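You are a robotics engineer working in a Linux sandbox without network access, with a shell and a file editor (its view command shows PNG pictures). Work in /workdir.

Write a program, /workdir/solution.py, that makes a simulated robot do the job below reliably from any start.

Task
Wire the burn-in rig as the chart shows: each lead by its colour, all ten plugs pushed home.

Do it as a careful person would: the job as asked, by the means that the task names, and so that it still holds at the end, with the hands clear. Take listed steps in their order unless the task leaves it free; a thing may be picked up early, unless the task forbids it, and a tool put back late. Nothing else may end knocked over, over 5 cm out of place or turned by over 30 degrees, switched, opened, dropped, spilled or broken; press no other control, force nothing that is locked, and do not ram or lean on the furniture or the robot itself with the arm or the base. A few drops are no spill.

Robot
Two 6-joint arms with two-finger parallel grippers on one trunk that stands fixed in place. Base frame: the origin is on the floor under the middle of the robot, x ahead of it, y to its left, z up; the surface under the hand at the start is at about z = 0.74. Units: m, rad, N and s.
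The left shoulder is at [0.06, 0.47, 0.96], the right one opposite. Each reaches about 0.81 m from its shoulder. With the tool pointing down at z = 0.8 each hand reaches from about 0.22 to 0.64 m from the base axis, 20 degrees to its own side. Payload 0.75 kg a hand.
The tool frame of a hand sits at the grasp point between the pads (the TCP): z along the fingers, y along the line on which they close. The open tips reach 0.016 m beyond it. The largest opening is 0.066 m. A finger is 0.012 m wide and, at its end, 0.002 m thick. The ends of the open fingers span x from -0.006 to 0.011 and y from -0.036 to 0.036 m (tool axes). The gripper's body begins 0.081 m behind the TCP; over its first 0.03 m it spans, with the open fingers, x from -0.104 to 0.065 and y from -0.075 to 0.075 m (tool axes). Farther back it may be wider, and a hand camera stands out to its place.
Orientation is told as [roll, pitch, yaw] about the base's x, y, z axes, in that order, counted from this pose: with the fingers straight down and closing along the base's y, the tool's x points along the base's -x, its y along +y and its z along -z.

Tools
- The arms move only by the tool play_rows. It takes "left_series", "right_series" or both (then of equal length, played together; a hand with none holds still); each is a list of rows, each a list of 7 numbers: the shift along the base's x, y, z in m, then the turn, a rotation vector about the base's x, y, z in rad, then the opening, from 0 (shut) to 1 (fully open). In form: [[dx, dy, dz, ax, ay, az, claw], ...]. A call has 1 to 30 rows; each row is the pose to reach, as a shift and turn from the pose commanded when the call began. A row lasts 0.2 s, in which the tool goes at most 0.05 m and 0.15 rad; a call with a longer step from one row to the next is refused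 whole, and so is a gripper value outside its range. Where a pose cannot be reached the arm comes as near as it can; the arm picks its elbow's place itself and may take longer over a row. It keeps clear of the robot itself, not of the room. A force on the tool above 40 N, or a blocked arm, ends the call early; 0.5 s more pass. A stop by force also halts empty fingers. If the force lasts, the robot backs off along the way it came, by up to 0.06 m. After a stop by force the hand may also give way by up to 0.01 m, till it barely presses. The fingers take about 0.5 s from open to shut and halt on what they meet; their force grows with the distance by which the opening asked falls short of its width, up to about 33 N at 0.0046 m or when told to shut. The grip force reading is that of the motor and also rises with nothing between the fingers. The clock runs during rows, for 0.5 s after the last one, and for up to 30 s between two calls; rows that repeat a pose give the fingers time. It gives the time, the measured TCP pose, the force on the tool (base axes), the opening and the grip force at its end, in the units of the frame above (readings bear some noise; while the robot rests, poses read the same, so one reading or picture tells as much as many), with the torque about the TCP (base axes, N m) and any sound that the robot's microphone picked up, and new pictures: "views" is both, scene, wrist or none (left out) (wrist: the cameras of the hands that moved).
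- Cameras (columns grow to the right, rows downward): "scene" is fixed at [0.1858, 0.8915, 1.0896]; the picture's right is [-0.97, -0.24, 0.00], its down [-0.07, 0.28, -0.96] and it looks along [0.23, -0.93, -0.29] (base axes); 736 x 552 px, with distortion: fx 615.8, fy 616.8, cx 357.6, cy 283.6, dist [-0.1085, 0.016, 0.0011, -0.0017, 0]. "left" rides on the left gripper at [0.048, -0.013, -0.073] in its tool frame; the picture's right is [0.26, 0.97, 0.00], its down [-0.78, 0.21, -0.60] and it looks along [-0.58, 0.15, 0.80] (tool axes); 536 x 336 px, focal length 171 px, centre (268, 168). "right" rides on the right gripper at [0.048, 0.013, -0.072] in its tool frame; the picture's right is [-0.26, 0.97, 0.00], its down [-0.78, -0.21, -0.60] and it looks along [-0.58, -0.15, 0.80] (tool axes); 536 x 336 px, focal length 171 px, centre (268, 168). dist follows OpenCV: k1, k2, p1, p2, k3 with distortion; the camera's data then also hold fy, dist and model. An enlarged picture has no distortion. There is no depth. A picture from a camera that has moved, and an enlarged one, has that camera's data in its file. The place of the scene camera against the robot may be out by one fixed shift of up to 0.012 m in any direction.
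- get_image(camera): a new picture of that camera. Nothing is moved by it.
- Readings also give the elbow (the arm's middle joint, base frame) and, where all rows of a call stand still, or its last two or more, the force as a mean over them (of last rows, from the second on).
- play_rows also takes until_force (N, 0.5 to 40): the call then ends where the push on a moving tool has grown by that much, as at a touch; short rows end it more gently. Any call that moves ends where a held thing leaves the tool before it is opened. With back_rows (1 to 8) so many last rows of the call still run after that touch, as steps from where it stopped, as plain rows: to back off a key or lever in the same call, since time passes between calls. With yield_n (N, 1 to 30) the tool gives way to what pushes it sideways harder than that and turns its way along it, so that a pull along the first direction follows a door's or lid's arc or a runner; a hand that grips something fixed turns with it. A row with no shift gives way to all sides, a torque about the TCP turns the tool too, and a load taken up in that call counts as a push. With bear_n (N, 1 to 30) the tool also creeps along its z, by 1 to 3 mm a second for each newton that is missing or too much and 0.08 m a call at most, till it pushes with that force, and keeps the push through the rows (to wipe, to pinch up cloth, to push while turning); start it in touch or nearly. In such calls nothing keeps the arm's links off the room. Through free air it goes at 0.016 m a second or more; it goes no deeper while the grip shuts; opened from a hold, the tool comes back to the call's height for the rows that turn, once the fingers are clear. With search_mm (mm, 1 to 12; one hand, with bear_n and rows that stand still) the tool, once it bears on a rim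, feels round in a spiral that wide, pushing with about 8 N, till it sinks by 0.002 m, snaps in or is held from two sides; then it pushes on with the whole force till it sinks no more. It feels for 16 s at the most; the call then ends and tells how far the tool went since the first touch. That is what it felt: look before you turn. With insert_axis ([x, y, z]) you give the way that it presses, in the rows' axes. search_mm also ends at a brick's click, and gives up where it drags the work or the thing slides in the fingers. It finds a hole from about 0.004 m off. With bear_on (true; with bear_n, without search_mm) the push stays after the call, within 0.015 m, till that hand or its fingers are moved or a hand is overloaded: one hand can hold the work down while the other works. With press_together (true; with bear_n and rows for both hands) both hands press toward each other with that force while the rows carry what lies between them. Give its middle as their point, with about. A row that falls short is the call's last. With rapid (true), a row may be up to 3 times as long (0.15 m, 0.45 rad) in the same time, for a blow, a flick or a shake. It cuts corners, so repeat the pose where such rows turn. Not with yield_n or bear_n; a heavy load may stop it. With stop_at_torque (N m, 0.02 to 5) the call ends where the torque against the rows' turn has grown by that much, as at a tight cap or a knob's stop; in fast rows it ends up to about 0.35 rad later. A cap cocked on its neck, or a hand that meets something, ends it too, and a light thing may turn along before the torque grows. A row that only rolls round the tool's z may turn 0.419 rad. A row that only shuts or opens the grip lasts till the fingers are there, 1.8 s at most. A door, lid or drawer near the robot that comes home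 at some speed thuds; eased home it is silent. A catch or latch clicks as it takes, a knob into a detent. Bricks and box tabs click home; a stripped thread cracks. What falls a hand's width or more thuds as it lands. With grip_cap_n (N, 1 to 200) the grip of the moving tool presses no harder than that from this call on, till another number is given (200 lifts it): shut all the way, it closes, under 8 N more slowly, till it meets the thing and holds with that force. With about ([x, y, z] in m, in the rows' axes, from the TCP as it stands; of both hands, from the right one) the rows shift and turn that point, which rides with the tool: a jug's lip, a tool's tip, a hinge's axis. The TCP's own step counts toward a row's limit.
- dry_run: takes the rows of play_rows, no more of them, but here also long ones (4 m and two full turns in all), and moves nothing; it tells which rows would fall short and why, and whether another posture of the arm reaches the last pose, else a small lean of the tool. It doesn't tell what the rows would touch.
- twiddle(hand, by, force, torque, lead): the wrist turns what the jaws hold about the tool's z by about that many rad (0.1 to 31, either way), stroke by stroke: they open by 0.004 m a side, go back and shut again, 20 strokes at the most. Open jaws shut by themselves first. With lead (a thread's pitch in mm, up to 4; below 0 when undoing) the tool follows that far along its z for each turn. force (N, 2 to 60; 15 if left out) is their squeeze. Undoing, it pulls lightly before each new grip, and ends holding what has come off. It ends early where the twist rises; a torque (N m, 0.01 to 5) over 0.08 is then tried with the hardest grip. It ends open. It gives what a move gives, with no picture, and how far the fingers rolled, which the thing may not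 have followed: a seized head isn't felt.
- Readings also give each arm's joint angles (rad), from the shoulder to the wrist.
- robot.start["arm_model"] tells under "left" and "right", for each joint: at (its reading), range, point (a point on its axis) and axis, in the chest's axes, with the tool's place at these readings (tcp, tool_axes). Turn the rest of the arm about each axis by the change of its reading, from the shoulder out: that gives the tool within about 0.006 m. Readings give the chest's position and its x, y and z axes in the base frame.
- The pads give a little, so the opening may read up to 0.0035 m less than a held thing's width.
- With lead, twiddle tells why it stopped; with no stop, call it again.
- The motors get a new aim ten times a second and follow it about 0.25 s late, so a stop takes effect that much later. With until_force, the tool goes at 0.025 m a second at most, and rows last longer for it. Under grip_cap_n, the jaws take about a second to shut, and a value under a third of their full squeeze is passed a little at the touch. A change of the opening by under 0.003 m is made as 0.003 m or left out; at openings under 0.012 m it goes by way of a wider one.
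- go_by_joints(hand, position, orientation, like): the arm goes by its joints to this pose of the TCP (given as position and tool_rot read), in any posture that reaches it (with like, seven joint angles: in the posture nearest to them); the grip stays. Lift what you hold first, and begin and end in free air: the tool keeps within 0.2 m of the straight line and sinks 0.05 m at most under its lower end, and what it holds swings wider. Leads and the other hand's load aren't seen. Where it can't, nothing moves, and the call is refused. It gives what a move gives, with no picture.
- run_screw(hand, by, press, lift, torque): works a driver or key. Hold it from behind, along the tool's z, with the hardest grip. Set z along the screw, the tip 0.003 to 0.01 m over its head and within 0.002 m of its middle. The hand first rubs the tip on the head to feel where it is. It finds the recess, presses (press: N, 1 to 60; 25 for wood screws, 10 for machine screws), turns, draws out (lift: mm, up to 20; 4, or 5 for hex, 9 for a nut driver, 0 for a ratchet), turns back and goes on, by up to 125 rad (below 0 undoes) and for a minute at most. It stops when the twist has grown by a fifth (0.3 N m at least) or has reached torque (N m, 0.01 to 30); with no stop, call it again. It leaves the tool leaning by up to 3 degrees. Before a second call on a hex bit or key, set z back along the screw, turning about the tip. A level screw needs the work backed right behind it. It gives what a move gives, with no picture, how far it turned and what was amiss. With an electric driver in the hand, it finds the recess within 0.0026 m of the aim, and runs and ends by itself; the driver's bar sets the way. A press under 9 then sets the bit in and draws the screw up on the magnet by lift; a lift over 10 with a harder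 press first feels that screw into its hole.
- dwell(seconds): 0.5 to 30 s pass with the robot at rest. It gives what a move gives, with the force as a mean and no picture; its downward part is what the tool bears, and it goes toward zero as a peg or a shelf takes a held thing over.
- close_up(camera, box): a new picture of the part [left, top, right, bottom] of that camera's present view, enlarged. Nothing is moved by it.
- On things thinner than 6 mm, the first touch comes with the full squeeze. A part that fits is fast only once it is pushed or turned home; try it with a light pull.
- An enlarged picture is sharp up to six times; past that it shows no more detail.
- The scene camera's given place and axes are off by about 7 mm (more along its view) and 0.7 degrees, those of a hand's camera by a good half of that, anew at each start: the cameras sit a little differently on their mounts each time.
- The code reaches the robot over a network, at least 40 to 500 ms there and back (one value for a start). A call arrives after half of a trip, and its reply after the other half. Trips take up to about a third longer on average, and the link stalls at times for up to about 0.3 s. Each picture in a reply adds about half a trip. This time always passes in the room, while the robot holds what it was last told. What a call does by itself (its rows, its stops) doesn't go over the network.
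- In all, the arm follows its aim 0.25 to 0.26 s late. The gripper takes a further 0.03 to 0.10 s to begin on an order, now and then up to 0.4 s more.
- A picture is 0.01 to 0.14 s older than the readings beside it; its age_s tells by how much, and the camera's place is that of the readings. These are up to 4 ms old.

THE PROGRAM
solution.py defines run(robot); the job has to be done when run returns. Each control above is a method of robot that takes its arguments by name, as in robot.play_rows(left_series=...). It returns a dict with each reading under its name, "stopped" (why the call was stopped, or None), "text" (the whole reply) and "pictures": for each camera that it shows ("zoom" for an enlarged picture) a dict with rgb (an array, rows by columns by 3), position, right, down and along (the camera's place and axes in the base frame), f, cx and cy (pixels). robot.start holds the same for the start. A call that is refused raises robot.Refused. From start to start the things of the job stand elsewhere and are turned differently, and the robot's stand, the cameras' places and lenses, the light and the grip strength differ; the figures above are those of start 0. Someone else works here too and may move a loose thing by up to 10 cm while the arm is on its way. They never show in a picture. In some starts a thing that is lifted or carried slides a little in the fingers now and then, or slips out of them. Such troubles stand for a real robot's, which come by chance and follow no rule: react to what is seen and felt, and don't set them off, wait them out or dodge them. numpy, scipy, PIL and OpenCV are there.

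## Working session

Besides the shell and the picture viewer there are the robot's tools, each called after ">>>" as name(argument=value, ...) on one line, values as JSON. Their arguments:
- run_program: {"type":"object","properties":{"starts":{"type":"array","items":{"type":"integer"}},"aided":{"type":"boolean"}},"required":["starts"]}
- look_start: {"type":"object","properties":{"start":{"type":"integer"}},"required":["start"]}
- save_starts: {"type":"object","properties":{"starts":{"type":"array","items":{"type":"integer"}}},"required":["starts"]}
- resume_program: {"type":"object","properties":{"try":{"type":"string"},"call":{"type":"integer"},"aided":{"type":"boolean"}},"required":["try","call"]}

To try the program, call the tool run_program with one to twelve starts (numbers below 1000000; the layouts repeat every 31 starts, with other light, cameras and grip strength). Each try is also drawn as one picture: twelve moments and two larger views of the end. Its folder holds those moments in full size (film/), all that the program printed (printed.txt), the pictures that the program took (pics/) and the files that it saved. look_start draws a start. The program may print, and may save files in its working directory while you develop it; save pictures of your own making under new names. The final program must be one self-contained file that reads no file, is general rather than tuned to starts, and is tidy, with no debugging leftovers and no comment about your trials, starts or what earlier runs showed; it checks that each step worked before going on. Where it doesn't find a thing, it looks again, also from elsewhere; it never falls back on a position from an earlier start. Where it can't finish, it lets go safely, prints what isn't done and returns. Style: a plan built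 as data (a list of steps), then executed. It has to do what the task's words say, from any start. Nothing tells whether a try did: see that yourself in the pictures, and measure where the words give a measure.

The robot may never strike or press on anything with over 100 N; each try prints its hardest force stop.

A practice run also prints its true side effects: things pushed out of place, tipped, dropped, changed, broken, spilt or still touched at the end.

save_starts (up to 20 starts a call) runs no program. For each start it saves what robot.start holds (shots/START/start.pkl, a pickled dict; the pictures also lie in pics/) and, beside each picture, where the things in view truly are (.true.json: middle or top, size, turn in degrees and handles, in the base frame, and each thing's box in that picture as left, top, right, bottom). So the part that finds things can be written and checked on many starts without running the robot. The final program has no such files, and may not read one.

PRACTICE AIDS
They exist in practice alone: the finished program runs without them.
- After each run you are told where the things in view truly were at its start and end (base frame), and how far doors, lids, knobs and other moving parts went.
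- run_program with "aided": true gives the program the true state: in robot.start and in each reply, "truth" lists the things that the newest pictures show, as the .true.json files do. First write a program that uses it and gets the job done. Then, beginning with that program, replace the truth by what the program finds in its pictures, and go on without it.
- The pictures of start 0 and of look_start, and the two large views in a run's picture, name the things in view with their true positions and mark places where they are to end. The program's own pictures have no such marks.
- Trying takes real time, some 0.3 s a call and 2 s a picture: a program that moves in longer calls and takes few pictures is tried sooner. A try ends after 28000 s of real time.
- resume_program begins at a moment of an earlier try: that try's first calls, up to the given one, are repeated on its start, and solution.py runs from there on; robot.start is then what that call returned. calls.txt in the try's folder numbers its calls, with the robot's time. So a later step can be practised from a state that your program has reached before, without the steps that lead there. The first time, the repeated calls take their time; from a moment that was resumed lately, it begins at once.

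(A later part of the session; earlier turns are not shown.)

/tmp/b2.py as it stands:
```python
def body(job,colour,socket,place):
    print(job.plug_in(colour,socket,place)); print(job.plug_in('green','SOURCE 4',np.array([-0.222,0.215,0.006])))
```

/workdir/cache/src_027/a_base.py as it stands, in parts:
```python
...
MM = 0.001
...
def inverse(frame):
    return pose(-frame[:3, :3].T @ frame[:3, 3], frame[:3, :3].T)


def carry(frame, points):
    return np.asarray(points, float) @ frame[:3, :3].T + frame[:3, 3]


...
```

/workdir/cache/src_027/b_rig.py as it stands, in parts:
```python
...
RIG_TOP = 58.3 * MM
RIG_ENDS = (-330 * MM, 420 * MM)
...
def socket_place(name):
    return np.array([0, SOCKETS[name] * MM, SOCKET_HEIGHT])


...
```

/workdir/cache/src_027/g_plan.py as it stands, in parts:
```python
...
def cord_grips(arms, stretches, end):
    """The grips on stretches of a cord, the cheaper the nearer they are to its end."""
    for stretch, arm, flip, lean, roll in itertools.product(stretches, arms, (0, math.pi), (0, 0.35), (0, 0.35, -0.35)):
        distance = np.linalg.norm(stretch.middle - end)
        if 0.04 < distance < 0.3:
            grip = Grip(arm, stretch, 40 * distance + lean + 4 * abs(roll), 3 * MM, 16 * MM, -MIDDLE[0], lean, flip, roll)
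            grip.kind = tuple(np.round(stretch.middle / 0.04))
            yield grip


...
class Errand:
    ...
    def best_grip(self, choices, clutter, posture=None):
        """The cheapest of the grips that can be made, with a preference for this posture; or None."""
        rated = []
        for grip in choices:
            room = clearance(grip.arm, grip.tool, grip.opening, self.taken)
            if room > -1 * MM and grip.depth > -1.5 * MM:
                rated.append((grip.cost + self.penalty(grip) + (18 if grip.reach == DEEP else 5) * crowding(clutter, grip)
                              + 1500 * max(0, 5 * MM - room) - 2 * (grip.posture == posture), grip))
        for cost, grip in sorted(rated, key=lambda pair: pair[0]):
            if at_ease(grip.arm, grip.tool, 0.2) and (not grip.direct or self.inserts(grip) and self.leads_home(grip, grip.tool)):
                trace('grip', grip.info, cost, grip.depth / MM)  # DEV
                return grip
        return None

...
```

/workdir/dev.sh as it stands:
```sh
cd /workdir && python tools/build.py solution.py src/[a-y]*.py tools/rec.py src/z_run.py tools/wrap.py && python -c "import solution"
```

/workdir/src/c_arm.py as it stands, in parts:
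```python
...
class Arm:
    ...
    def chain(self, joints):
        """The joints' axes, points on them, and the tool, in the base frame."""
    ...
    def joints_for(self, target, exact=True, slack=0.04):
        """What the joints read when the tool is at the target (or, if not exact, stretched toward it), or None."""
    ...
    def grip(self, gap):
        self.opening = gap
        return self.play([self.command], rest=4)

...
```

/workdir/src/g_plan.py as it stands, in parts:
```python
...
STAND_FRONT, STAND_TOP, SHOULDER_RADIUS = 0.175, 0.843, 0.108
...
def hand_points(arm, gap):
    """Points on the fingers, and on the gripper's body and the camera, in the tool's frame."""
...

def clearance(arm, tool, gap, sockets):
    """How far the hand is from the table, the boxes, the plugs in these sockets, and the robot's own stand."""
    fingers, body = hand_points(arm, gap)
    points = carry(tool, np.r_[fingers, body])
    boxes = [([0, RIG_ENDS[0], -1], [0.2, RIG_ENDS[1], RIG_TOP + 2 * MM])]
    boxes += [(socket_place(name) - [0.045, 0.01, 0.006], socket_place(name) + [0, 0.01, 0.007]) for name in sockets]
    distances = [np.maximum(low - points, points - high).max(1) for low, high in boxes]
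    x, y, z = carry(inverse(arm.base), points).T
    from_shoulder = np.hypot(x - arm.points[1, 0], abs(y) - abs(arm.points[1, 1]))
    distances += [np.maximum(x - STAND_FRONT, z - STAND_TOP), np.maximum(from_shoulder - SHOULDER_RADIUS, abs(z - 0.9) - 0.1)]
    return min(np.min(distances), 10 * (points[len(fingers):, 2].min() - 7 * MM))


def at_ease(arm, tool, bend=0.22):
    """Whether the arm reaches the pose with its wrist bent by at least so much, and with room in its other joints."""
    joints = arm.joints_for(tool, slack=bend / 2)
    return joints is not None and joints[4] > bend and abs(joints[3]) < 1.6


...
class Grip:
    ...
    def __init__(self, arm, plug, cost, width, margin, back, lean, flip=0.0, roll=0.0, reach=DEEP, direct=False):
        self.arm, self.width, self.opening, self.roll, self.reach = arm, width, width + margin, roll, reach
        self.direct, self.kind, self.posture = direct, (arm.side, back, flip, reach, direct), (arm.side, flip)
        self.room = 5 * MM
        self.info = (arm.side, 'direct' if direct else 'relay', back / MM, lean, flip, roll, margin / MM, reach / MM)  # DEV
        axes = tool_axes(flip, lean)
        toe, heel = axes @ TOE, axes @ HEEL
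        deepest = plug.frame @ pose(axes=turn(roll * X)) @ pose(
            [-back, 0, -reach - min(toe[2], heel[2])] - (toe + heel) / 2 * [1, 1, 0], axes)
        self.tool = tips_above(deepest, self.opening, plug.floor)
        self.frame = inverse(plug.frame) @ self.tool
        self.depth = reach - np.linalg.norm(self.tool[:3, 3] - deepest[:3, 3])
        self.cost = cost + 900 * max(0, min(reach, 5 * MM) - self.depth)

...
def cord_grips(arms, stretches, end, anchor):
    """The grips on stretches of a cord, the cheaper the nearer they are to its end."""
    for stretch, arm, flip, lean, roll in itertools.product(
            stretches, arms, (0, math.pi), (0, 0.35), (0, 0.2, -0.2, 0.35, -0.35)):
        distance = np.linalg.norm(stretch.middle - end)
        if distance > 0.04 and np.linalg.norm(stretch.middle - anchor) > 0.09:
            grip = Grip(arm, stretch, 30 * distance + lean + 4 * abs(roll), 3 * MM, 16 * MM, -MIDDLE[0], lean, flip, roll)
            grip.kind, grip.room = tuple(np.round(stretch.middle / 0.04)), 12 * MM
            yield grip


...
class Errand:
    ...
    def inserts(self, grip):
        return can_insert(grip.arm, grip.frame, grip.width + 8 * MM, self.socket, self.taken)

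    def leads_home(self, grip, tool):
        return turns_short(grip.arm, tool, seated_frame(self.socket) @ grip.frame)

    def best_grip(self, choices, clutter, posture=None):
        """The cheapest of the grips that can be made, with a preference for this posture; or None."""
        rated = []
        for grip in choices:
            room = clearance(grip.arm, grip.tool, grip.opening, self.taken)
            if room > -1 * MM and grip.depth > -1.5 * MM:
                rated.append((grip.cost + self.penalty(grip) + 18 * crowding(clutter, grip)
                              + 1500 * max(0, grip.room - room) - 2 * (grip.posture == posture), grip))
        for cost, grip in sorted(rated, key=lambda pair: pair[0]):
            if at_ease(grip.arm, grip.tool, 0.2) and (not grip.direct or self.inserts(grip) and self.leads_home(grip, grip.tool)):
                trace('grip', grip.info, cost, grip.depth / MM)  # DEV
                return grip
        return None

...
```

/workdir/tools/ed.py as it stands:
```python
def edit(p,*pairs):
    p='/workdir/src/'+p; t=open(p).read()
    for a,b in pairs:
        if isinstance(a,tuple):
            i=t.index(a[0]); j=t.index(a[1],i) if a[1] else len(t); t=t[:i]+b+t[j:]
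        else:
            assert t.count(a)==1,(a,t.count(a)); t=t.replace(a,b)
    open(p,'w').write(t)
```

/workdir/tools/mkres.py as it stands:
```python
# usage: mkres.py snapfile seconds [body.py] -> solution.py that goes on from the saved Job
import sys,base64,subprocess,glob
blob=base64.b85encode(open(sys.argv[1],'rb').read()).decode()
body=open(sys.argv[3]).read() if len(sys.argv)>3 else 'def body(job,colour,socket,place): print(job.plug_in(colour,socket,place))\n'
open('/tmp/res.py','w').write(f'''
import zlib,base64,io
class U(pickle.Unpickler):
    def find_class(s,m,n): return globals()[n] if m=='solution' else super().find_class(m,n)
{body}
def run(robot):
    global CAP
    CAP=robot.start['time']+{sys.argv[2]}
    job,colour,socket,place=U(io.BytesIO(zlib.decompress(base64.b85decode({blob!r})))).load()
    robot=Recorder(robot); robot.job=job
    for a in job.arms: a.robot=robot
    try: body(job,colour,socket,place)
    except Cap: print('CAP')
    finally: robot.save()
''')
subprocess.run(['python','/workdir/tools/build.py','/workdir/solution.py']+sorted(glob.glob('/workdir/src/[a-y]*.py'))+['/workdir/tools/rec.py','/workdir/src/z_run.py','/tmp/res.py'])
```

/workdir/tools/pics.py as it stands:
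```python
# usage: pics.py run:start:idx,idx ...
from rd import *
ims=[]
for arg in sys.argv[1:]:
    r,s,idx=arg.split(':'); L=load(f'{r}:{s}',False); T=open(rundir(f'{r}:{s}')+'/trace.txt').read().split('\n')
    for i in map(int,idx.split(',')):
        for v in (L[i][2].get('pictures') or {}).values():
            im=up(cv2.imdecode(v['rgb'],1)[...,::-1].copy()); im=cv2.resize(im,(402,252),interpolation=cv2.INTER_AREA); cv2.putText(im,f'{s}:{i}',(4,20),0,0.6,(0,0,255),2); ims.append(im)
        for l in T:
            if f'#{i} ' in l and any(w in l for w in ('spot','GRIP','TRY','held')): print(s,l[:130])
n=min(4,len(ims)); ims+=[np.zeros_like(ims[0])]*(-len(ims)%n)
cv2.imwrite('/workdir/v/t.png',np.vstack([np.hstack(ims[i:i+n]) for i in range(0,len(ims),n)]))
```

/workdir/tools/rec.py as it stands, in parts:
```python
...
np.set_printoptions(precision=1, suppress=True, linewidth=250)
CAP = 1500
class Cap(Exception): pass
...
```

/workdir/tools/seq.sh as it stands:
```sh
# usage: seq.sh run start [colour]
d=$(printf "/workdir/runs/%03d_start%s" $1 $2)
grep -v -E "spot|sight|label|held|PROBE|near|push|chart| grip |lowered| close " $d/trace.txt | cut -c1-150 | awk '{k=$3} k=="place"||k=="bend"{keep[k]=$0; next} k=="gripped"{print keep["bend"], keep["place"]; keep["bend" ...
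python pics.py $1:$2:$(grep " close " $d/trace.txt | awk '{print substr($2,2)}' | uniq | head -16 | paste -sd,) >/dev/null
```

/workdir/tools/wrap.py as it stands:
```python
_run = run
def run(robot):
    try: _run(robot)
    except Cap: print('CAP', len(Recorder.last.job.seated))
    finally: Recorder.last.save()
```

```bash
cd /workdir/tools; cat > e.py <<'E'
from ed import edit
edit('g_plan.py',
(('def clearance(','def at_ease('), '''def from_stand(arm, points):
    """How far points in the base frame keep from the robot's stand and from the shoulders on it."""
    x, y, z = points.T
    from_shoulder = np.hypot(x - arm.points[1, 0], abs(y) - abs(arm.points[1, 1]))
    return min(np.maximum(x - STAND_FRONT, z - STAND_TOP).min(),
               np.maximum(from_shoulder - SHOULDER_RADIUS, abs(z - 0.9) - 0.1).min())


def clearance(arm, tool, gap, sockets):
    """How far the hand is from the table, the boxes, the plugs in these sockets, and the robot's own stand."""
    fingers, body = hand_points(arm, gap)
    points = carry(tool, np.r_[fingers, body])
    boxes = [([0, RIG_ENDS[0], -1], [0.2, RIG_ENDS[1], RIG_TOP + 2 * MM])]
    boxes += [(socket_place(name) - [0.045, 0.01, 0.006], socket_place(name) + [0, 0.01, 0.007]) for name in sockets]
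    return min(*(np.maximum(low - points, points - high).max(1).min() for low, high in boxes),
               from_stand(arm, carry(inverse(arm.base), points)), 10 * (points[len(fingers):, 2].min() - 7 * MM))


def allowed(arm, tool, gap):
    """Whether the robot, which keeps clear of itself by its own readings, lets the hand go to a pose that it reaches."""
    read = arm.chain(arm.joints_for(tool))[2]
    return from_stand(arm, carry(read, np.concatenate(hand_points(arm, gap)))) > 4.5 * MM


'''),
("            if at_ease(grip.arm, grip.tool, 0.2) and (not grip.direct or self.inserts(grip) and self.leads_home(grip, grip.tool)):\n",
 "            if (at_ease(grip.arm, grip.tool, 0.2) and allowed(grip.arm, grip.tool, grip.opening)\n                    and (not grip.direct or self.inserts(grip) and self.leads_home(grip, grip.tool))):\n"),
("(0, 0.2, -0.2, 0.35, -0.35)):","(0, 0.2, -0.2, 0.35, -0.35, 0.48, -0.48)):"),
("30 * distance + lean + 4 * abs(roll), 3 * MM, 16 * MM,","30 * distance + lean + 30 * roll ** 2, 3 * MM, 13 * MM,"),
("grip.kind, grip.room = tuple(np.round(stretch.middle / 0.04)), 12 * MM","grip.kind = tuple(np.round(stretch.middle / 0.04))"),
("        self.room = 5 * MM\n",""),
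("grip.room - room","5 * MM - room"))
E
python e.py; python mkres.py ../cache/snap_28_26_613.pkl 800 /tmp/b2.py; cd ..; python -c "import solution"
```

```text
(no output)
```

>>> resume_program(try="028_start26", call=613)

```text
start 26: the program ran to its end; ended at 1411 s after 183 calls; force stops 0; side effects: none; picture: runs/037_start26/film.png
truly, at the start (base frame, m): red lead middle [0.225, 0.025, 0.743]; red plug middle [0.199, 0.295, 0.746], turned 5.0 degrees; red plug middle [0.251, -0.246, 0.746], turned -175.0 degrees; yellow lead middle [0.379, 0.048, 0.743]; yellow plug middle [0.388, 0.279, 0.746], turned -2.0 degrees; yellow plug middle [0.369, -0.183, 0.746], turned 178.0 degrees; green lead middle [0.189, -0.106, 0.743]; green plug middle [0.193, -0.377, 0.746], turned -179.0 degrees; blue lead middle [0.307, -0.072, 0.743]; blue plug middle [0.297, 0.199, 0.746], turned 2.0 degrees; blue plug middle [0.317, -0.344, 0.746], turned -178.0 degrees; white lead middle [0.328, 0.005, 0.742]; white plug middle [0.295, 0.36, 0.746], turned 5.0 degrees; white plug middle [0.36, -0.35, 0.746], turned -175.0 degrees
truly, at the end (base frame, m): red lead middle [0.268, 0.09, 0.753]; red plug middle [0.393, 0.235, 0.77], turned -90.0 degrees; red plug middle [0.393, -0.05, 0.77], turned -91.0 degrees; yellow lead middle [0.346, 0.148, 0.753]; yellow plug middle [0.393, 0.125, 0.77], turned -90.0 degrees; yellow plug middle [0.393, 0.034, 0.77], turned -90.0 degrees; green lead middle [0.287, -0.202, 0.755]; green plug middle [0.393, -0.092, 0.77], turned -89.0 degrees; green plug middle [0.393, -0.226, 0.769], turned -87.0 degrees; blue lead middle [0.276, -0.169, 0.751]; blue plug middle [0.393, -0.008, 0.769], turned -89.0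 degrees; blue plug middle [0.393, -0.335, 0.769], turned -90.0 degrees; white lead middle [0.265, 0.074, 0.749]; white plug middle [0.394, 0.335, 0.77], turned -90.0 degrees; white plug middle [0.392, -0.134, 0.77], turned -89.0 degrees; wiring chart middle [0.762, 0.044, 0.873], turned -94.0 degrees
True
True
```

```bash
cd /workdir/tools; sh seq.sh 37 26 | cut -c1-160; sed -i 's/^CAP = 1500/CAP = 2300/' rec.py; cd ..; sh dev.sh; cp solution.py cache/dev_038.py
```

```text
1086 #7 GRIP [-215.2 -327.9 6.8] -89.53 0.00 0.00 (right relay 39.00 0.20 0 -0.43 12.00 8.50)
1086 #7 bend 0.00 1086 #7 place 2.59 ([ -60. -225. 6.] 0.00)
1103 #7 gripped 6.00
1125 #7 laid 6.00 [ 0.2 -1.7 1.1 -3.4 -2.1 -0.2]
1138 #33 GRIP [ -59.4 -231.6 5.3] -11.09 0.00 0.00 (right direct 14.00 0.45 0.00 0.00 12.00 8.50)
1157 #33 gripped 18.90
1190 #53 HEARD snap
1191 #53 snap [ 0.7 0.3 -0.1 3.3 5.2 -13.3]
1194 #53 SEATED DOCK C
1201 #76 NO GRIP ([-222.6 218.8 5.1] 86.35 0.00 0.00)
1219 #83 TUG 21 [-0.2 0.2 0. ] ([-155.7 -142.4 16.5] (right relay 14.00 0.35 0 0 13.00 8.50)) [ -94.3 -264.4 2. ] [-0.2 0.1 0. ]
1245 #83 gripped 1.90
1263 #83 laid 1.90 [ 2.1 -0.4 1.4 0.3 -6.5 -9.1]
1287 #114 GRIP [-215.2 82.4 4.3] 96.72 0.00 0.00 (left relay 39.00 0.00 3.14 0.32 7.00 8.50)
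1287 #114 bend 0.10 1287 #114 place 2.82 ([-105. 135. 6.] 45.00)
1306 #114 gripped 5.40
1327 #114 laid 5.40 [-1.3 0.4 0.4 -7.4 -0.9 -0.9]
1350 #145 GRIP [-111.5 138. 4.5] 58.13 0.00 0.00 (right direct 14.00 0.35 0.00 0.00 12.00 8.50)
1367 #145 gripped 18.90
1406 #163 HEARD snap
1407 #163 snap [ 1. -0.1 -0. -2.4 6.9 -2.8]
1410 #163 SEATED SOURCE 4
```

>>> run_program(starts=[28,29,30,51,57,34,36,37,41,43,50,53])

```text
start 28: the program ran to its end; ended at 1780 s after 1067 calls; force stops 0; side effects: none; picture: runs/038_start28/film.png
truly, at the start (base frame, m): red lead middle [0.267, 0.094, 0.743]; red plug middle [0.238, 0.364, 0.746], turned 6.0 degrees; red plug middle [0.296, -0.176, 0.746], turned -174.0 degrees; yellow lead middle [0.41, 0.059, 0.744]; yellow plug middle [0.391, 0.286, 0.746], turned -7.0 degrees; yellow plug middle [0.431, -0.169, 0.746], turned 178.0 degrees; green lead middle [0.273, -0.177, 0.743]; green plug middle [0.224, 0.089, 0.746], turned 10.0 degrees; green plug middle [0.322, -0.445, 0.746], turned -170.0 degrees; blue lead middle [0.387, -0.086, 0.743]; blue plug middle [0.419, 0.182, 0.746], turned -2.0 degrees; blue plug middle [0.366, -0.355, 0.746], turned 175.0 degrees; white lead middle [0.389, 0.008, 0.743]; white plug middle [0.353, 0.362, 0.746], turned 7.0 degrees; white plug middle [0.432, -0.345, 0.746], turned -173.0 degrees
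truly, at the end (base frame, m): red lead middle [0.325, 0.117, 0.755]; red plug middle [0.443, 0.284, 0.77], turned -88.0 degrees; red plug middle [0.443, -0.001, 0.77], turned -87.0 degrees; yellow lead middle [0.337, 0.112, 0.775]; yellow plug middle [0.443, 0.175, 0.769], turned 90.0 degrees; yellow plug middle [0.443, 0.084, 0.77], turned -90.0 degrees; green lead middle [0.309, -0.092, 0.761]; green plug middle [0.443, -0.041, 0.77], turned -92.0 degrees; green plug middle [0.443, -0.175, 0.77], turned -90.0 degrees; blue lead middle [0.397, -0.082, 0.766]; blue plug middle [0.443, 0.042, 0.769], turned -90.0 degrees; blue plug middle [0.443, -0.284, 0.77], turned -94.0 degrees; white lead middle [0.368, 0.139, 0.761]; white plug middle [0.444, 0.385, 0.77], turned 94.0 degrees; white plug middle [0.444, -0.084, 0.77], turned -90.0 degrees
10 of 10 plugs are home.

start 29: the program ran to its end; ended at 1070 s after 606 calls; force stops 0; side effects: none; picture: runs/038_start29/film.png
truly, at the start (base frame, m): red lead middle [0.286, 0.087, 0.743]; red plug middle [0.26, 0.355, 0.746], turned 15.0 degrees; red plug middle [0.301, -0.184, 0.746], turned -172.0 degrees; yellow lead middle [0.448, 0.026, 0.743]; yellow plug middle [0.448, 0.257, 0.746], turned 0.0 degrees; yellow plug middle [0.446, -0.206, 0.746], turned -180.0 degrees; green lead middle [0.274, -0.085, 0.743]; green plug middle [0.253, 0.186, 0.746], turned 6.0 degrees; green plug middle [0.292, -0.356, 0.746], turned -176.0 degrees; blue lead middle [0.36, -0.041, 0.743]; blue plug middle [0.348, 0.23, 0.746], turned 3.0 degrees; blue plug middle [0.372, -0.312, 0.746], turned -177.0 degrees; white lead middle [0.383, 0.072, 0.742]; white plug middle [0.35, 0.428, 0.746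], turned 5.0 degrees; white plug middle [0.415, -0.283, 0.746], turned -175.0 degrees
truly, at the end (base frame, m): red lead middle [0.319, 0.131, 0.752]; red plug middle [0.443, 0.285, 0.77], turned -90.0 degrees; red plug middle [0.443, 0.0, 0.77], turned -90.0 degrees; yellow lead middle [0.329, 0.112, 0.754]; yellow plug middle [0.443, 0.175, 0.77], turned -90.0 degrees; yellow plug middle [0.443, 0.084, 0.77], turned -89.0 degrees; green lead middle [0.304, -0.108, 0.753]; green plug middle [0.443, -0.041, 0.77], turned -91.0 degrees; green plug middle [0.443, -0.175, 0.77], turned -89.0 degrees; blue lead middle [0.334, -0.098, 0.751]; blue plug middle [0.443, 0.042, 0.77], turned -90.0 degrees; blue plug middle [0.443, -0.285, 0.77], turned -90.0 degrees; white lead middle [0.324, 0.127, 0.748]; white plug middle [0.442, 0.385, 0.77], turned -90.0 degrees; white plug middle [0.442, -0.084, 0.769], turned -89.0 degrees
10 of 10 plugs are home.

start 30: the program ran to its end; ended at 1357 s after 839 calls; force stops 0; side effects: none; picture: runs/038_start30/film.png
truly, at the start (base frame, m): red lead middle [0.394, 0.098, 0.743]; red plug middle [0.353, 0.365, 0.746], turned 8.0 degrees; red plug middle [0.446, -0.168, 0.749], turned -166.0 degrees; yellow lead middle [0.419, -0.059, 0.744]; yellow plug middle [0.444, 0.171, 0.746], turned 2.0 degrees; yellow plug middle [0.384, -0.287, 0.746], turned 175.0 degrees; green lead middle [0.261, -0.033, 0.743]; green plug middle [0.228, 0.237, 0.746], turned 7.0 degrees; green plug middle [0.293, -0.302, 0.746], turned -173.0 degrees; blue lead middle [0.443, -0.202, 0.743]; blue plug middle [0.423, 0.068, 0.746], turned 8.0 degrees; blue plug middle [0.46, -0.473, 0.746], turned -176.0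 degrees; white lead middle [0.353, -0.139, 0.742]; white plug middle [0.32, 0.217, 0.746], turned 5.0 degrees; white plug middle [0.385, -0.494, 0.746], turned -175.0 degrees
truly, at the end (base frame, m): red lead middle [0.333, 0.066, 0.752]; red plug middle [0.443, 0.234, 0.77], turned -88.0 degrees; red plug middle [0.443, -0.05, 0.77], turned -91.0 degrees; yellow lead middle [0.418, -0.009, 0.767]; yellow plug middle [0.443, 0.124, 0.77], turned -87.0 degrees; green lead middle [0.303, -0.155, 0.751]; green plug middle [0.441, -0.09, 0.77], turned -95.0 degrees; green plug middle [0.443, -0.225, 0.77], turned -90.0 degrees; blue lead middle [0.343, -0.155, 0.754]; blue plug middle [0.443, -0.008, 0.77], turned 89.0 degrees; blue plug middle [0.443, -0.334, 0.77], turned -91.0 degrees; white lead middle [0.359, 0.077, 0.759]; white plug middle [0.444, 0.335, 0.77], turned -90.0 degrees; white plug middle [0.444, -0.134, 0.77], turned -90.0 degrees
10 of 10 plugs are home.

start 51: the program ran to its end; ended at 1001 s after 625 calls; force stops 0; side effects: none; picture: runs/038_start51/film.png
truly, at the start (base frame, m): red lead middle [0.251, -0.062, 0.743]; red plug middle [0.301, 0.205, 0.746], turned -10.0 degrees; yellow lead middle [0.421, -0.069, 0.743]; yellow plug middle [0.425, 0.163, 0.746], turned -1.0 degrees; yellow plug middle [0.417, -0.3, 0.746], turned 179.0 degrees; green lead middle [0.381, -0.262, 0.745]; green plug middle [0.381, 0.008, 0.752], turned 7.0 degrees; green plug middle [0.355, -0.532, 0.746], turned 173.0 degrees; blue lead middle [0.384, -0.162, 0.743]; blue plug middle [0.357, 0.108, 0.746], turned 7.0 degrees; blue plug middle [0.401, -0.433, 0.746], turned -175.0 degrees; white lead middle [0.354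, -0.103, 0.742]; white plug middle [0.391, 0.237, 0.746], turned 16.0 degrees; white plug middle [0.314, -0.449, 0.746], turned 174.0 degrees
truly, at the end (base frame, m): red lead middle [0.319, 0.028, 0.753]; red plug middle [0.443, 0.185, 0.77], turned -90.0 degrees; red plug middle [0.443, -0.101, 0.77], turned -87.0 degrees; yellow lead middle [0.363, -0.001, 0.758]; yellow plug middle [0.443, 0.075, 0.77], turned 89.0 degrees; yellow plug middle [0.443, -0.017, 0.77], turned -88.0 degrees; green lead middle [0.322, -0.2, 0.752]; green plug middle [0.443, -0.141, 0.77], turned -92.0 degrees; green plug middle [0.443, -0.275, 0.77], turned -90.0 degrees; blue lead middle [0.328, -0.209, 0.752]; blue plug middle [0.443, -0.058, 0.77], turned -91.0 degrees; blue plug middle [0.442, -0.384, 0.769], turned -91.0 degrees; white lead middle [0.303, 0.054, 0.751]; white plug middle [0.442, 0.285, 0.77], turned -90.0 degrees; white plug middle [0.443, -0.184, 0.77], turned -90.0 degrees
10 of 10 plugs are home.

start 57: the program ran to its end; ended at 1086 s after 697 calls; force stops 0; side effects: none; picture: runs/038_start57/film.png
truly, at the start (base frame, m): red lead middle [0.225, 0.025, 0.743]; red plug middle [0.199, 0.295, 0.746], turned 5.0 degrees; red plug middle [0.251, -0.246, 0.746], turned -175.0 degrees; yellow lead middle [0.379, 0.048, 0.743]; yellow plug middle [0.388, 0.279, 0.746], turned -2.0 degrees; yellow plug middle [0.369, -0.183, 0.746], turned 178.0 degrees; green lead middle [0.189, -0.106, 0.743]; green plug middle [0.193, -0.377, 0.746], turned -179.0 degrees; blue lead middle [0.307, -0.072, 0.743]; blue plug middle [0.297, 0.199, 0.746], turned 2.0 degrees; blue plug middle [0.317, -0.344, 0.746], turned -178.0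 degrees; white lead middle [0.328, 0.005, 0.742]; white plug middle [0.295, 0.36, 0.746], turned 5.0 degrees; white plug middle [0.36, -0.35, 0.746], turned -175.0 degrees; wiring chart middle [0.762, 0.044, 0.873], turned -94.0 degrees
truly, at the end (base frame, m): red lead middle [0.268, 0.085, 0.752]; red plug middle [0.393, 0.235, 0.77], turned -89.0 degrees; red plug middle [0.393, -0.05, 0.77], turned -90.0 degrees; yellow lead middle [0.278, 0.068, 0.752]; yellow plug middle [0.392, 0.126, 0.769], turned -92.0 degrees; yellow plug middle [0.393, 0.033, 0.77], turned -88.0 degrees; green lead middle [0.277, -0.199, 0.753]; green plug middle [0.393, -0.092, 0.77], turned -90.0 degrees; green plug middle [0.393, -0.225, 0.77], turned -90.0 degrees; blue lead middle [0.286, -0.154, 0.749]; blue plug middle [0.393, -0.008, 0.77], turned -90.0 degrees; blue plug middle [0.393, -0.335, 0.769], turned -91.0 degrees; white lead middle [0.299, 0.064, 0.75]; white plug middle [0.393, 0.335, 0.77], turned -90.0 degrees; white plug middle [0.394, -0.134, 0.77], turned -89.0 degrees
10 of 10 plugs are home.

start 34: the program ran to its end; ended at 970 s after 632 calls; force stops 0; side effects: none; picture: runs/038_start34/film.png
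truly, at the start (base frame, m): red lead middle [0.373, 0.126, 0.744]; red plug middle [0.327, 0.388, 0.746], turned -4.0 degrees; red plug middle [0.434, -0.137, 0.746], turned -167.0 degrees; yellow lead middle [0.416, -0.05, 0.743]; yellow plug middle [0.423, 0.182, 0.746], turned -2.0 degrees; yellow plug middle [0.41, -0.281, 0.746], turned 178.0 degrees; green lead middle [0.214, -0.078, 0.743]; green plug middle [0.214, 0.194, 0.746], turned 0.0 degrees; green plug middle [0.213, -0.349, 0.746], turned 180.0 degrees; blue lead middle [0.323, -0.114, 0.743]; blue plug middle [0.322, 0.155, 0.746], turned 11.0 degrees; blue plug middle [0.29, -0.383, 0.746], turned 172.0 degrees; white lead middle [0.355, 0.012, 0.742]; white plug middle [0.38, 0.367, 0.746], turned 5.0 degrees; white plug middle [0.328, -0.344, 0.746], turned 176.0 degrees
truly, at the end (base frame, m): red lead middle [0.319, 0.085, 0.751]; red plug middle [0.443, 0.235, 0.77], turned -89.0 degrees; red plug middle [0.443, -0.05, 0.77], turned -89.0 degrees; yellow lead middle [0.347, 0.019, 0.756]; yellow plug middle [0.443, 0.124, 0.77], turned -88.0 degrees; green lead middle [0.303, -0.16, 0.752]; green plug middle [0.442, -0.092, 0.77], turned -90.0 degrees; green plug middle [0.443, -0.225, 0.77], turned -89.0 degrees; blue lead middle [0.355, -0.128, 0.753]; blue plug middle [0.443, -0.007, 0.77], turned -92.0 degrees; blue plug middle [0.443, -0.335, 0.77], turned -91.0 degrees; white lead middle [0.336, 0.058, 0.749]; white plug middle [0.443, 0.335, 0.77], turned -89.0 degrees; white plug middle [0.443, -0.134, 0.77], turned -89.0 degrees
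10 of 10 plugs are home.

start 36: the program ran to its end; ended at 891 s after 577 calls; force stops 0; side effects: none; picture: runs/038_start36/film.png
truly, at the start (base frame, m): red lead middle [0.328, 0.031, 0.743]; red plug middle [0.318, 0.302, 0.746], turned 3.0 degrees; red plug middle [0.338, -0.241, 0.746], turned -175.0 degrees; yellow lead middle [0.469, -0.036, 0.743]; yellow plug middle [0.485, 0.195, 0.746], turned -4.0 degrees; yellow plug middle [0.454, -0.267, 0.746], turned 176.0 degrees; green lead middle [0.287, -0.098, 0.743]; green plug middle [0.263, 0.172, 0.746], turned 5.0 degrees; green plug middle [0.311, -0.369, 0.746], turned -175.0 degrees; blue lead middle [0.426, -0.094, 0.743]; blue plug middle [0.41, 0.177, 0.746], turned 3.0 degrees; blue plug middle [0.442, -0.365, 0.746], turned -177.0 degrees; white lead middle [0.35, 0.014, 0.742]; white plug middle [0.333, 0.37, 0.746], turned 1.0 degrees; white plug middle [0.35, -0.341, 0.746], turned 170.0 degrees
truly, at the end (base frame, m): red lead middle [0.367, 0.086, 0.753]; red plug middle [0.493, 0.235, 0.77], turned -90.0 degrees; red plug middle [0.493, -0.05, 0.77], turned -88.0 degrees; yellow lead middle [0.378, 0.076, 0.755]; yellow plug middle [0.493, 0.126, 0.77], turned -91.0 degrees; yellow plug middle [0.493, 0.034, 0.77], turned -89.0 degrees; green lead middle [0.354, -0.159, 0.752]; green plug middle [0.493, -0.091, 0.77], turned -91.0 degrees; green plug middle [0.493, -0.225, 0.77], turned -90.0 degrees; blue lead middle [0.378, -0.154, 0.75]; blue plug middle [0.493, -0.008, 0.77], turned -91.0 degrees; blue plug middle [0.492, -0.335, 0.77], turned -90.0 degrees; white lead middle [0.366, 0.075, 0.749]; white plug middle [0.493, 0.335, 0.77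], turned -89.0 degrees; white plug middle [0.494, -0.134, 0.77], turned -89.0 degrees
10 of 10 plugs are home.

start 37: the program ran to its end; ended at 1178 s after 723 calls; force stops 0; side effects: none; picture: runs/038_start37/film.png
truly, at the start (base frame, m): red lead middle [0.367, 0.134, 0.743]; red plug middle [0.386, 0.404, 0.746], turned -4.0 degrees; red plug middle [0.347, -0.137, 0.746], turned 176.0 degrees; yellow lead middle [0.479, 0.008, 0.743]; yellow plug middle [0.48, 0.239, 0.746], turned 0.0 degrees; yellow plug middle [0.477, -0.224, 0.746], turned 180.0 degrees; green lead middle [0.3, -0.023, 0.743]; green plug middle [0.263, 0.246, 0.746], turned 8.0 degrees; green plug middle [0.337, -0.292, 0.746], turned -172.0 degrees; blue lead middle [0.432, -0.009, 0.743]; blue plug middle [0.443, 0.262, 0.746], turned -2.0 degrees; blue plug middle [0.421, -0.28, 0.746], turned 178.0 degrees; white lead middle [0.401, -0.109, 0.742]; white plug middle [0.39, 0.248, 0.746], turned 2.0 degrees; white plug middle [0.413, -0.465, 0.746], turned -178.0 degrees
truly, at the end (base frame, m): red lead middle [0.368, 0.095, 0.753]; red plug middle [0.493, 0.235, 0.77], turned -90.0 degrees; red plug middle [0.493, -0.05, 0.77], turned -89.0 degrees; yellow lead middle [0.387, 0.039, 0.753]; yellow plug middle [0.493, 0.125, 0.77], turned -91.0 degrees; green lead middle [0.355, -0.168, 0.752]; blue lead middle [0.392, -0.148, 0.753]; blue plug middle [0.493, -0.007, 0.77], turned -93.0 degrees; blue plug middle [0.494, -0.335, 0.77], turned -90.0 degrees; white lead middle [0.385, 0.057, 0.749]; white plug middle [0.493, 0.335, 0.77], turned -90.0 degrees
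10 of 10 plugs are home.

start 41: the program ran to its end; ended at 1245 s after 629 calls; force stops 0; side effects: none; picture: runs/038_start41/film.png
truly, at the start (base frame, m): red lead middle [0.289, 0.155, 0.743]; red plug middle [0.279, 0.427, 0.746], turned 2.0 degrees; red plug middle [0.299, -0.116, 0.746], turned -178.0 degrees; yellow lead middle [0.428, 0.088, 0.744]; yellow plug middle [0.421, 0.319, 0.746], turned 4.0 degrees; yellow plug middle [0.445, -0.143, 0.746], turned -175.0 degrees; green lead middle [0.235, 0.046, 0.743]; green plug middle [0.248, 0.317, 0.746], turned -3.0 degrees; green plug middle [0.221, -0.225, 0.746], turned 177.0 degrees; blue lead middle [0.432, -0.124, 0.743]; blue plug middle [0.447, 0.144, 0.746], turned 5.0 degrees; blue plug middle [0.414, -0.393, 0.746], turned 176.0 degrees; white lead middle [0.362, 0.004, 0.742]; white plug middle [0.349, 0.36, 0.746], turned 2.0 degrees; white plug middle [0.375, -0.353, 0.746], turned -178.0 degrees
truly, at the end (base frame, m): red lead middle [0.318, 0.189, 0.752]; red plug middle [0.443, 0.335, 0.77], turned -90.0 degrees; red plug middle [0.443, 0.05, 0.769], turned -89.0 degrees; yellow lead middle [0.33, 0.165, 0.753]; yellow plug middle [0.443, 0.225, 0.77], turned -91.0 degrees; yellow plug middle [0.442, 0.133, 0.77], turned -85.0 degrees; green lead middle [0.304, -0.052, 0.753]; green plug middle [0.443, 0.009, 0.77], turned -91.0 degrees; green plug middle [0.443, -0.125, 0.77], turned -90.0 degrees; blue lead middle [0.338, -0.047, 0.751]; blue plug middle [0.443, 0.092, 0.77], turned -91.0 degrees; blue plug middle [0.443, -0.235, 0.77], turned -91.0 degrees; white lead middle [0.343, 0.148, 0.749]; white plug middle [0.444, 0.435, 0.77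], turned -89.0 degrees; white plug middle [0.442, -0.034, 0.77], turned -90.0 degrees
10 of 10 plugs are home.

start 43: the program ran to its end; ended at 1293 s after 680 calls; force stops 0; side effects: none; picture: runs/038_start43/film.png
truly, at the start (base frame, m): red lead middle [0.406, 0.106, 0.743]; red plug middle [0.373, 0.376, 0.746], turned 6.0 degrees; red plug middle [0.444, -0.163, 0.746], turned -172.0 degrees; yellow lead middle [0.417, 0.001, 0.744]; yellow plug middle [0.429, 0.232, 0.746], turned 5.0 degrees; yellow plug middle [0.395, -0.229, 0.746], turned 176.0 degrees; green lead middle [0.245, -0.076, 0.743]; green plug middle [0.25, 0.196, 0.746], turned -1.0 degrees; green plug middle [0.24, -0.347, 0.746], turned 179.0 degrees; blue lead middle [0.431, -0.183, 0.743]; blue plug middle [0.447, 0.088, 0.746], turned -3.0 degrees; blue plug middle [0.418, -0.454, 0.746], turned 177.0 degrees; white lead middle [0.317, 0.062, 0.742]; white plug middle [0.294, 0.418, 0.746], turned 4.0 degrees; white plug middle [0.34, -0.294, 0.746], turned -176.0 degrees
truly, at the end (base frame, m): red lead middle [0.321, 0.09, 0.751]; red plug middle [0.443, 0.235, 0.77], turned -90.0 degrees; red plug middle [0.443, -0.051, 0.769], turned -89.0 degrees; yellow lead middle [0.331, 0.058, 0.755]; yellow plug middle [0.443, 0.125, 0.77], turned -90.0 degrees; yellow plug middle [0.442, 0.034, 0.77], turned -89.0 degrees; green lead middle [0.305, -0.146, 0.752]; green plug middle [0.443, -0.092, 0.77], turned -91.0 degrees; green plug middle [0.443, -0.225, 0.77], turned -90.0 degrees; blue lead middle [0.403, -0.168, 0.749]; blue plug middle [0.443, -0.007, 0.77], turned -91.0 degrees; blue plug middle [0.443, -0.335, 0.77], turned -90.0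 degrees; white lead middle [0.304, 0.086, 0.749]; white plug middle [0.444, 0.335, 0.77], turned -90.0 degrees; white plug middle [0.444, -0.134, 0.77], turned -90.0 degrees
10 of 10 plugs are home.

start 50: the program ran to its end; ended at 1110 s after 664 calls; force stops 0; side effects: none; picture: runs/038_start50/film.png
truly, at the start (base frame, m): red lead middle [0.276, 0.073, 0.743]; red plug middle [0.262, 0.344, 0.746], turned 3.0 degrees; red plug middle [0.29, -0.199, 0.746], turned -177.0 degrees; yellow lead middle [0.419, 0.037, 0.744]; yellow plug middle [0.425, 0.264, 0.746], turned -5.0 degrees; yellow plug middle [0.371, -0.183, 0.746], turned 166.0 degrees; green lead middle [0.217, 0.076, 0.743]; green plug middle [0.221, 0.347, 0.746], turned -1.0 degrees; green plug middle [0.214, -0.196, 0.746], turned 179.0 degrees; blue lead middle [0.352, -0.095, 0.744]; blue plug middle [0.432, 0.159, 0.748], turned -29.0 degrees; blue plug middle [0.314, -0.361, 0.746], turned 168.0 degrees; white lead middle [0.384, 0.032, 0.742]; white plug middle [0.347, 0.385, 0.746], turned 7.0 degrees; white plug middle [0.429, -0.32, 0.746], turned -176.0 degrees
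truly, at the end (base frame, m): red lead middle [0.318, 0.188, 0.752]; red plug middle [0.443, 0.335, 0.77], turned -90.0 degrees; red plug middle [0.443, 0.05, 0.77], turned -90.0 degrees; yellow lead middle [0.336, 0.146, 0.753]; yellow plug middle [0.443, 0.225, 0.769], turned -90.0 degrees; yellow plug middle [0.443, 0.134, 0.77], turned -88.0 degrees; green lead middle [0.304, -0.052, 0.752]; green plug middle [0.443, 0.008, 0.77], turned -91.0 degrees; green plug middle [0.443, -0.125, 0.77], turned -89.0 degrees; blue lead middle [0.325, -0.065, 0.75]; blue plug middle [0.442, 0.092, 0.769], turned -89.0 degrees; blue plug middle [0.443, -0.234, 0.77], turned -91.0 degrees; white lead middle [0.382, 0.154, 0.749]; white plug middle [0.443, 0.435, 0.77], turned 90.0 degrees; white plug middle [0.444, -0.034, 0.77], turned -90.0 degrees
10 of 10 plugs are home.

start 53: the program ran to its end; ended at 1218 s after 749 calls; force stops 0; side effects: none; picture: runs/038_start53/film.png
truly, at the start (base frame, m): red lead middle [0.38, 0.044, 0.743]; red plug middle [0.421, 0.312, 0.746], turned -6.0 degrees; red plug middle [0.328, -0.223, 0.746], turned 166.0 degrees; yellow lead middle [0.478, 0.06, 0.743]; yellow plug middle [0.496, 0.29, 0.746], turned -4.0 degrees; yellow plug middle [0.465, -0.17, 0.746], turned 176.0 degrees; green lead middle [0.395, -0.039, 0.743]; green plug middle [0.467, 0.222, 0.746], turned -14.0 degrees; green plug middle [0.334, -0.302, 0.746], turned 163.0 degrees; blue lead middle [0.427, -0.183, 0.744]; blue plug middle [0.493, 0.076, 0.746], turned -15.0 degrees; blue plug middle [0.395, -0.449, 0.746], turned -177.0 degrees; white lead middle [0.414, 0.041, 0.743]; white plug middle [0.352, 0.392, 0.746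], turned 10.0 degrees; white plug middle [0.468, -0.312, 0.746], turned -173.0 degrees
truly, at the end (base frame, m): red lead middle [0.368, 0.087, 0.757]; red plug middle [0.492, 0.234, 0.769], turned -87.0 degrees; red plug middle [0.493, -0.05, 0.77], turned -89.0 degrees; yellow lead middle [0.41, 0.045, 0.76]; yellow plug middle [0.493, 0.126, 0.77], turned -93.0 degrees; yellow plug middle [0.493, 0.033, 0.77], turned -88.0 degrees; green lead middle [0.436, -0.09, 0.76]; green plug middle [0.493, -0.092, 0.771], turned -90.0 degrees; green plug middle [0.493, -0.225, 0.77], turned -90.0 degrees; blue lead middle [0.421, -0.13, 0.765]; blue plug middle [0.492, -0.009, 0.77], turned -89.0 degrees; blue plug middle [0.493, -0.335, 0.77], turned -91.0 degrees; white lead middle [0.423, 0.071, 0.749]; white plug middle [0.493, 0.335, 0.77], turned -89.0 degrees; white plug middle [0.493, -0.135, 0.77], turned -88.0 degrees
10 of 10 plugs are home.
```

```bash
cd /workdir; python tools/stat.py 38; cat tools/wrap.py
```

```text
28 1776s  w>SDC:rd+ y>S1:r(6.2)r(6.2)<thud>r(11.1)r(6.2)r(6.2)r(5.9)r(6.2)r(6.5)r(6.2)r(6.5)r(6.2)r(6.5)[F] b>S2:r(5.1)d+ y>DB:d+ b>DD:d+ w>PDC:GT(1.6)d+ g>DC:d+ r>S3:d+ r>DA:rd+ g>S4:rd+[F] y>S1:r(11.1)xr(2.2)d+
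29 1066s  y>S1:r(5.6)d+ w>SDC:d+ b>DD:d+ w>PDC:d+ b>S2:r(2.5)d+ y>DB:d+ r>S3:r(5.6)d+ g>DC:d+ r>DA:d+ g>S4:r(20.1)d+
30 1353s  r>S3:r(5.5)r(5.9)r(5.1)d+ y>DB:d+ b>S2:dnnn!r<thud>r(19.5)d+ w>SDC:d+ y>S1:d+ b>DD:rd+ r>DA:d+ w>PDC:d+ g>DC:d+ g>S4:r(19.9)d+
34 966s  r>S3:r(19.5)d+ y>DB:r(20.1)Sr(20.1)d+ y>S1:d+ w>PDC:d+ w>SDC:d+ r>DA:d+ b>S2:rd+ b>DD:d+ g>DC:r(20.1)d+ g>S4:r(20.1)d+
36 886s  y>S1:rd+ b>DD:d+ b>S2:d+ y>DB:r(5.0)d+ w>SDC:d+ r>S3:d+ w>PDC:d+ r>DA:d+ g>DC:d+ g>S4:d+
37 1173s  y>DB:r(5.3)d+ y>S1:rd+ b>S2:rd+ b>DD:d+ w>SDC:d+ w>PDC:r(0.0)x?T(2.2)d+ r>DA:d+ r>S3:r(5.9)d+ g>DC:d+ g>S4:rrd+
41 1239s  b>S2:r(6.1)rd+ y>S1:rd+ y>DB:d+ b>DD:d+ w>SDC:d+ w>PDC:d+ r>S3:d+ r>DA:d+ g>S4:r(19.6)d+ g>DC:r(19.4)d+
43 1288s  b>S2:r(5.8)d+ r>S3:rd+ y>DB:d^xd+ b>DD:d+ y>S1:d+ r>DA:d+ w>SDC:dc!dc!d+ w>PDC:d+ g>S4:rd+ g>DC:rd+
50 1106s  b>S2:r(20.5)d+ w>SDC:d+ y>DB:r(20.0)d+ y>S1:rd+ w>PDC:d+ b>DD:d+ r>S3:rd+ r>DA:d+ g>S4:r(20.0)d+ g>DC:r(19.4)d+
51 997s  b>DD:d+ g>S4:?T(0.0)rd+ y>S1:d+ b>S2:d+ y>DB:rd+ g>DC:d+ w>SDC:d+ w>PDC:d+ r>S3:r(5.3)d+ r>DA:r(6.2)d+
53 1213s  b>S2:r(0.0)xr(0.0)xr(0.0)xGT(0.0)r(2.6)d+ y>DB:r(2.5)d+ g>S4:rd+ y>S1:rd+ w>SDC:d+ r>DA:d+ b>DD:d+ w>PDC:d+ g>DC:d+ r>S3:d+
57 1082s  y>DB:r(4.6)d+ y>S1:d+ w>SDC:d+ b>DD:d+ b>S2:r(5.8)d+ w>PDC:d+ r>S3:r(19.4)d+ r>DA:r(5.8)d+ g>DC:r(6.4)d+ g>S4:GT(2.6)r(5.5)d+
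_run = run
def run(robot):
    try: _run(robot)
    except Cap: print('CAP', len(Recorder.last.job.seated))
    finally: Recorder.last.save()
```

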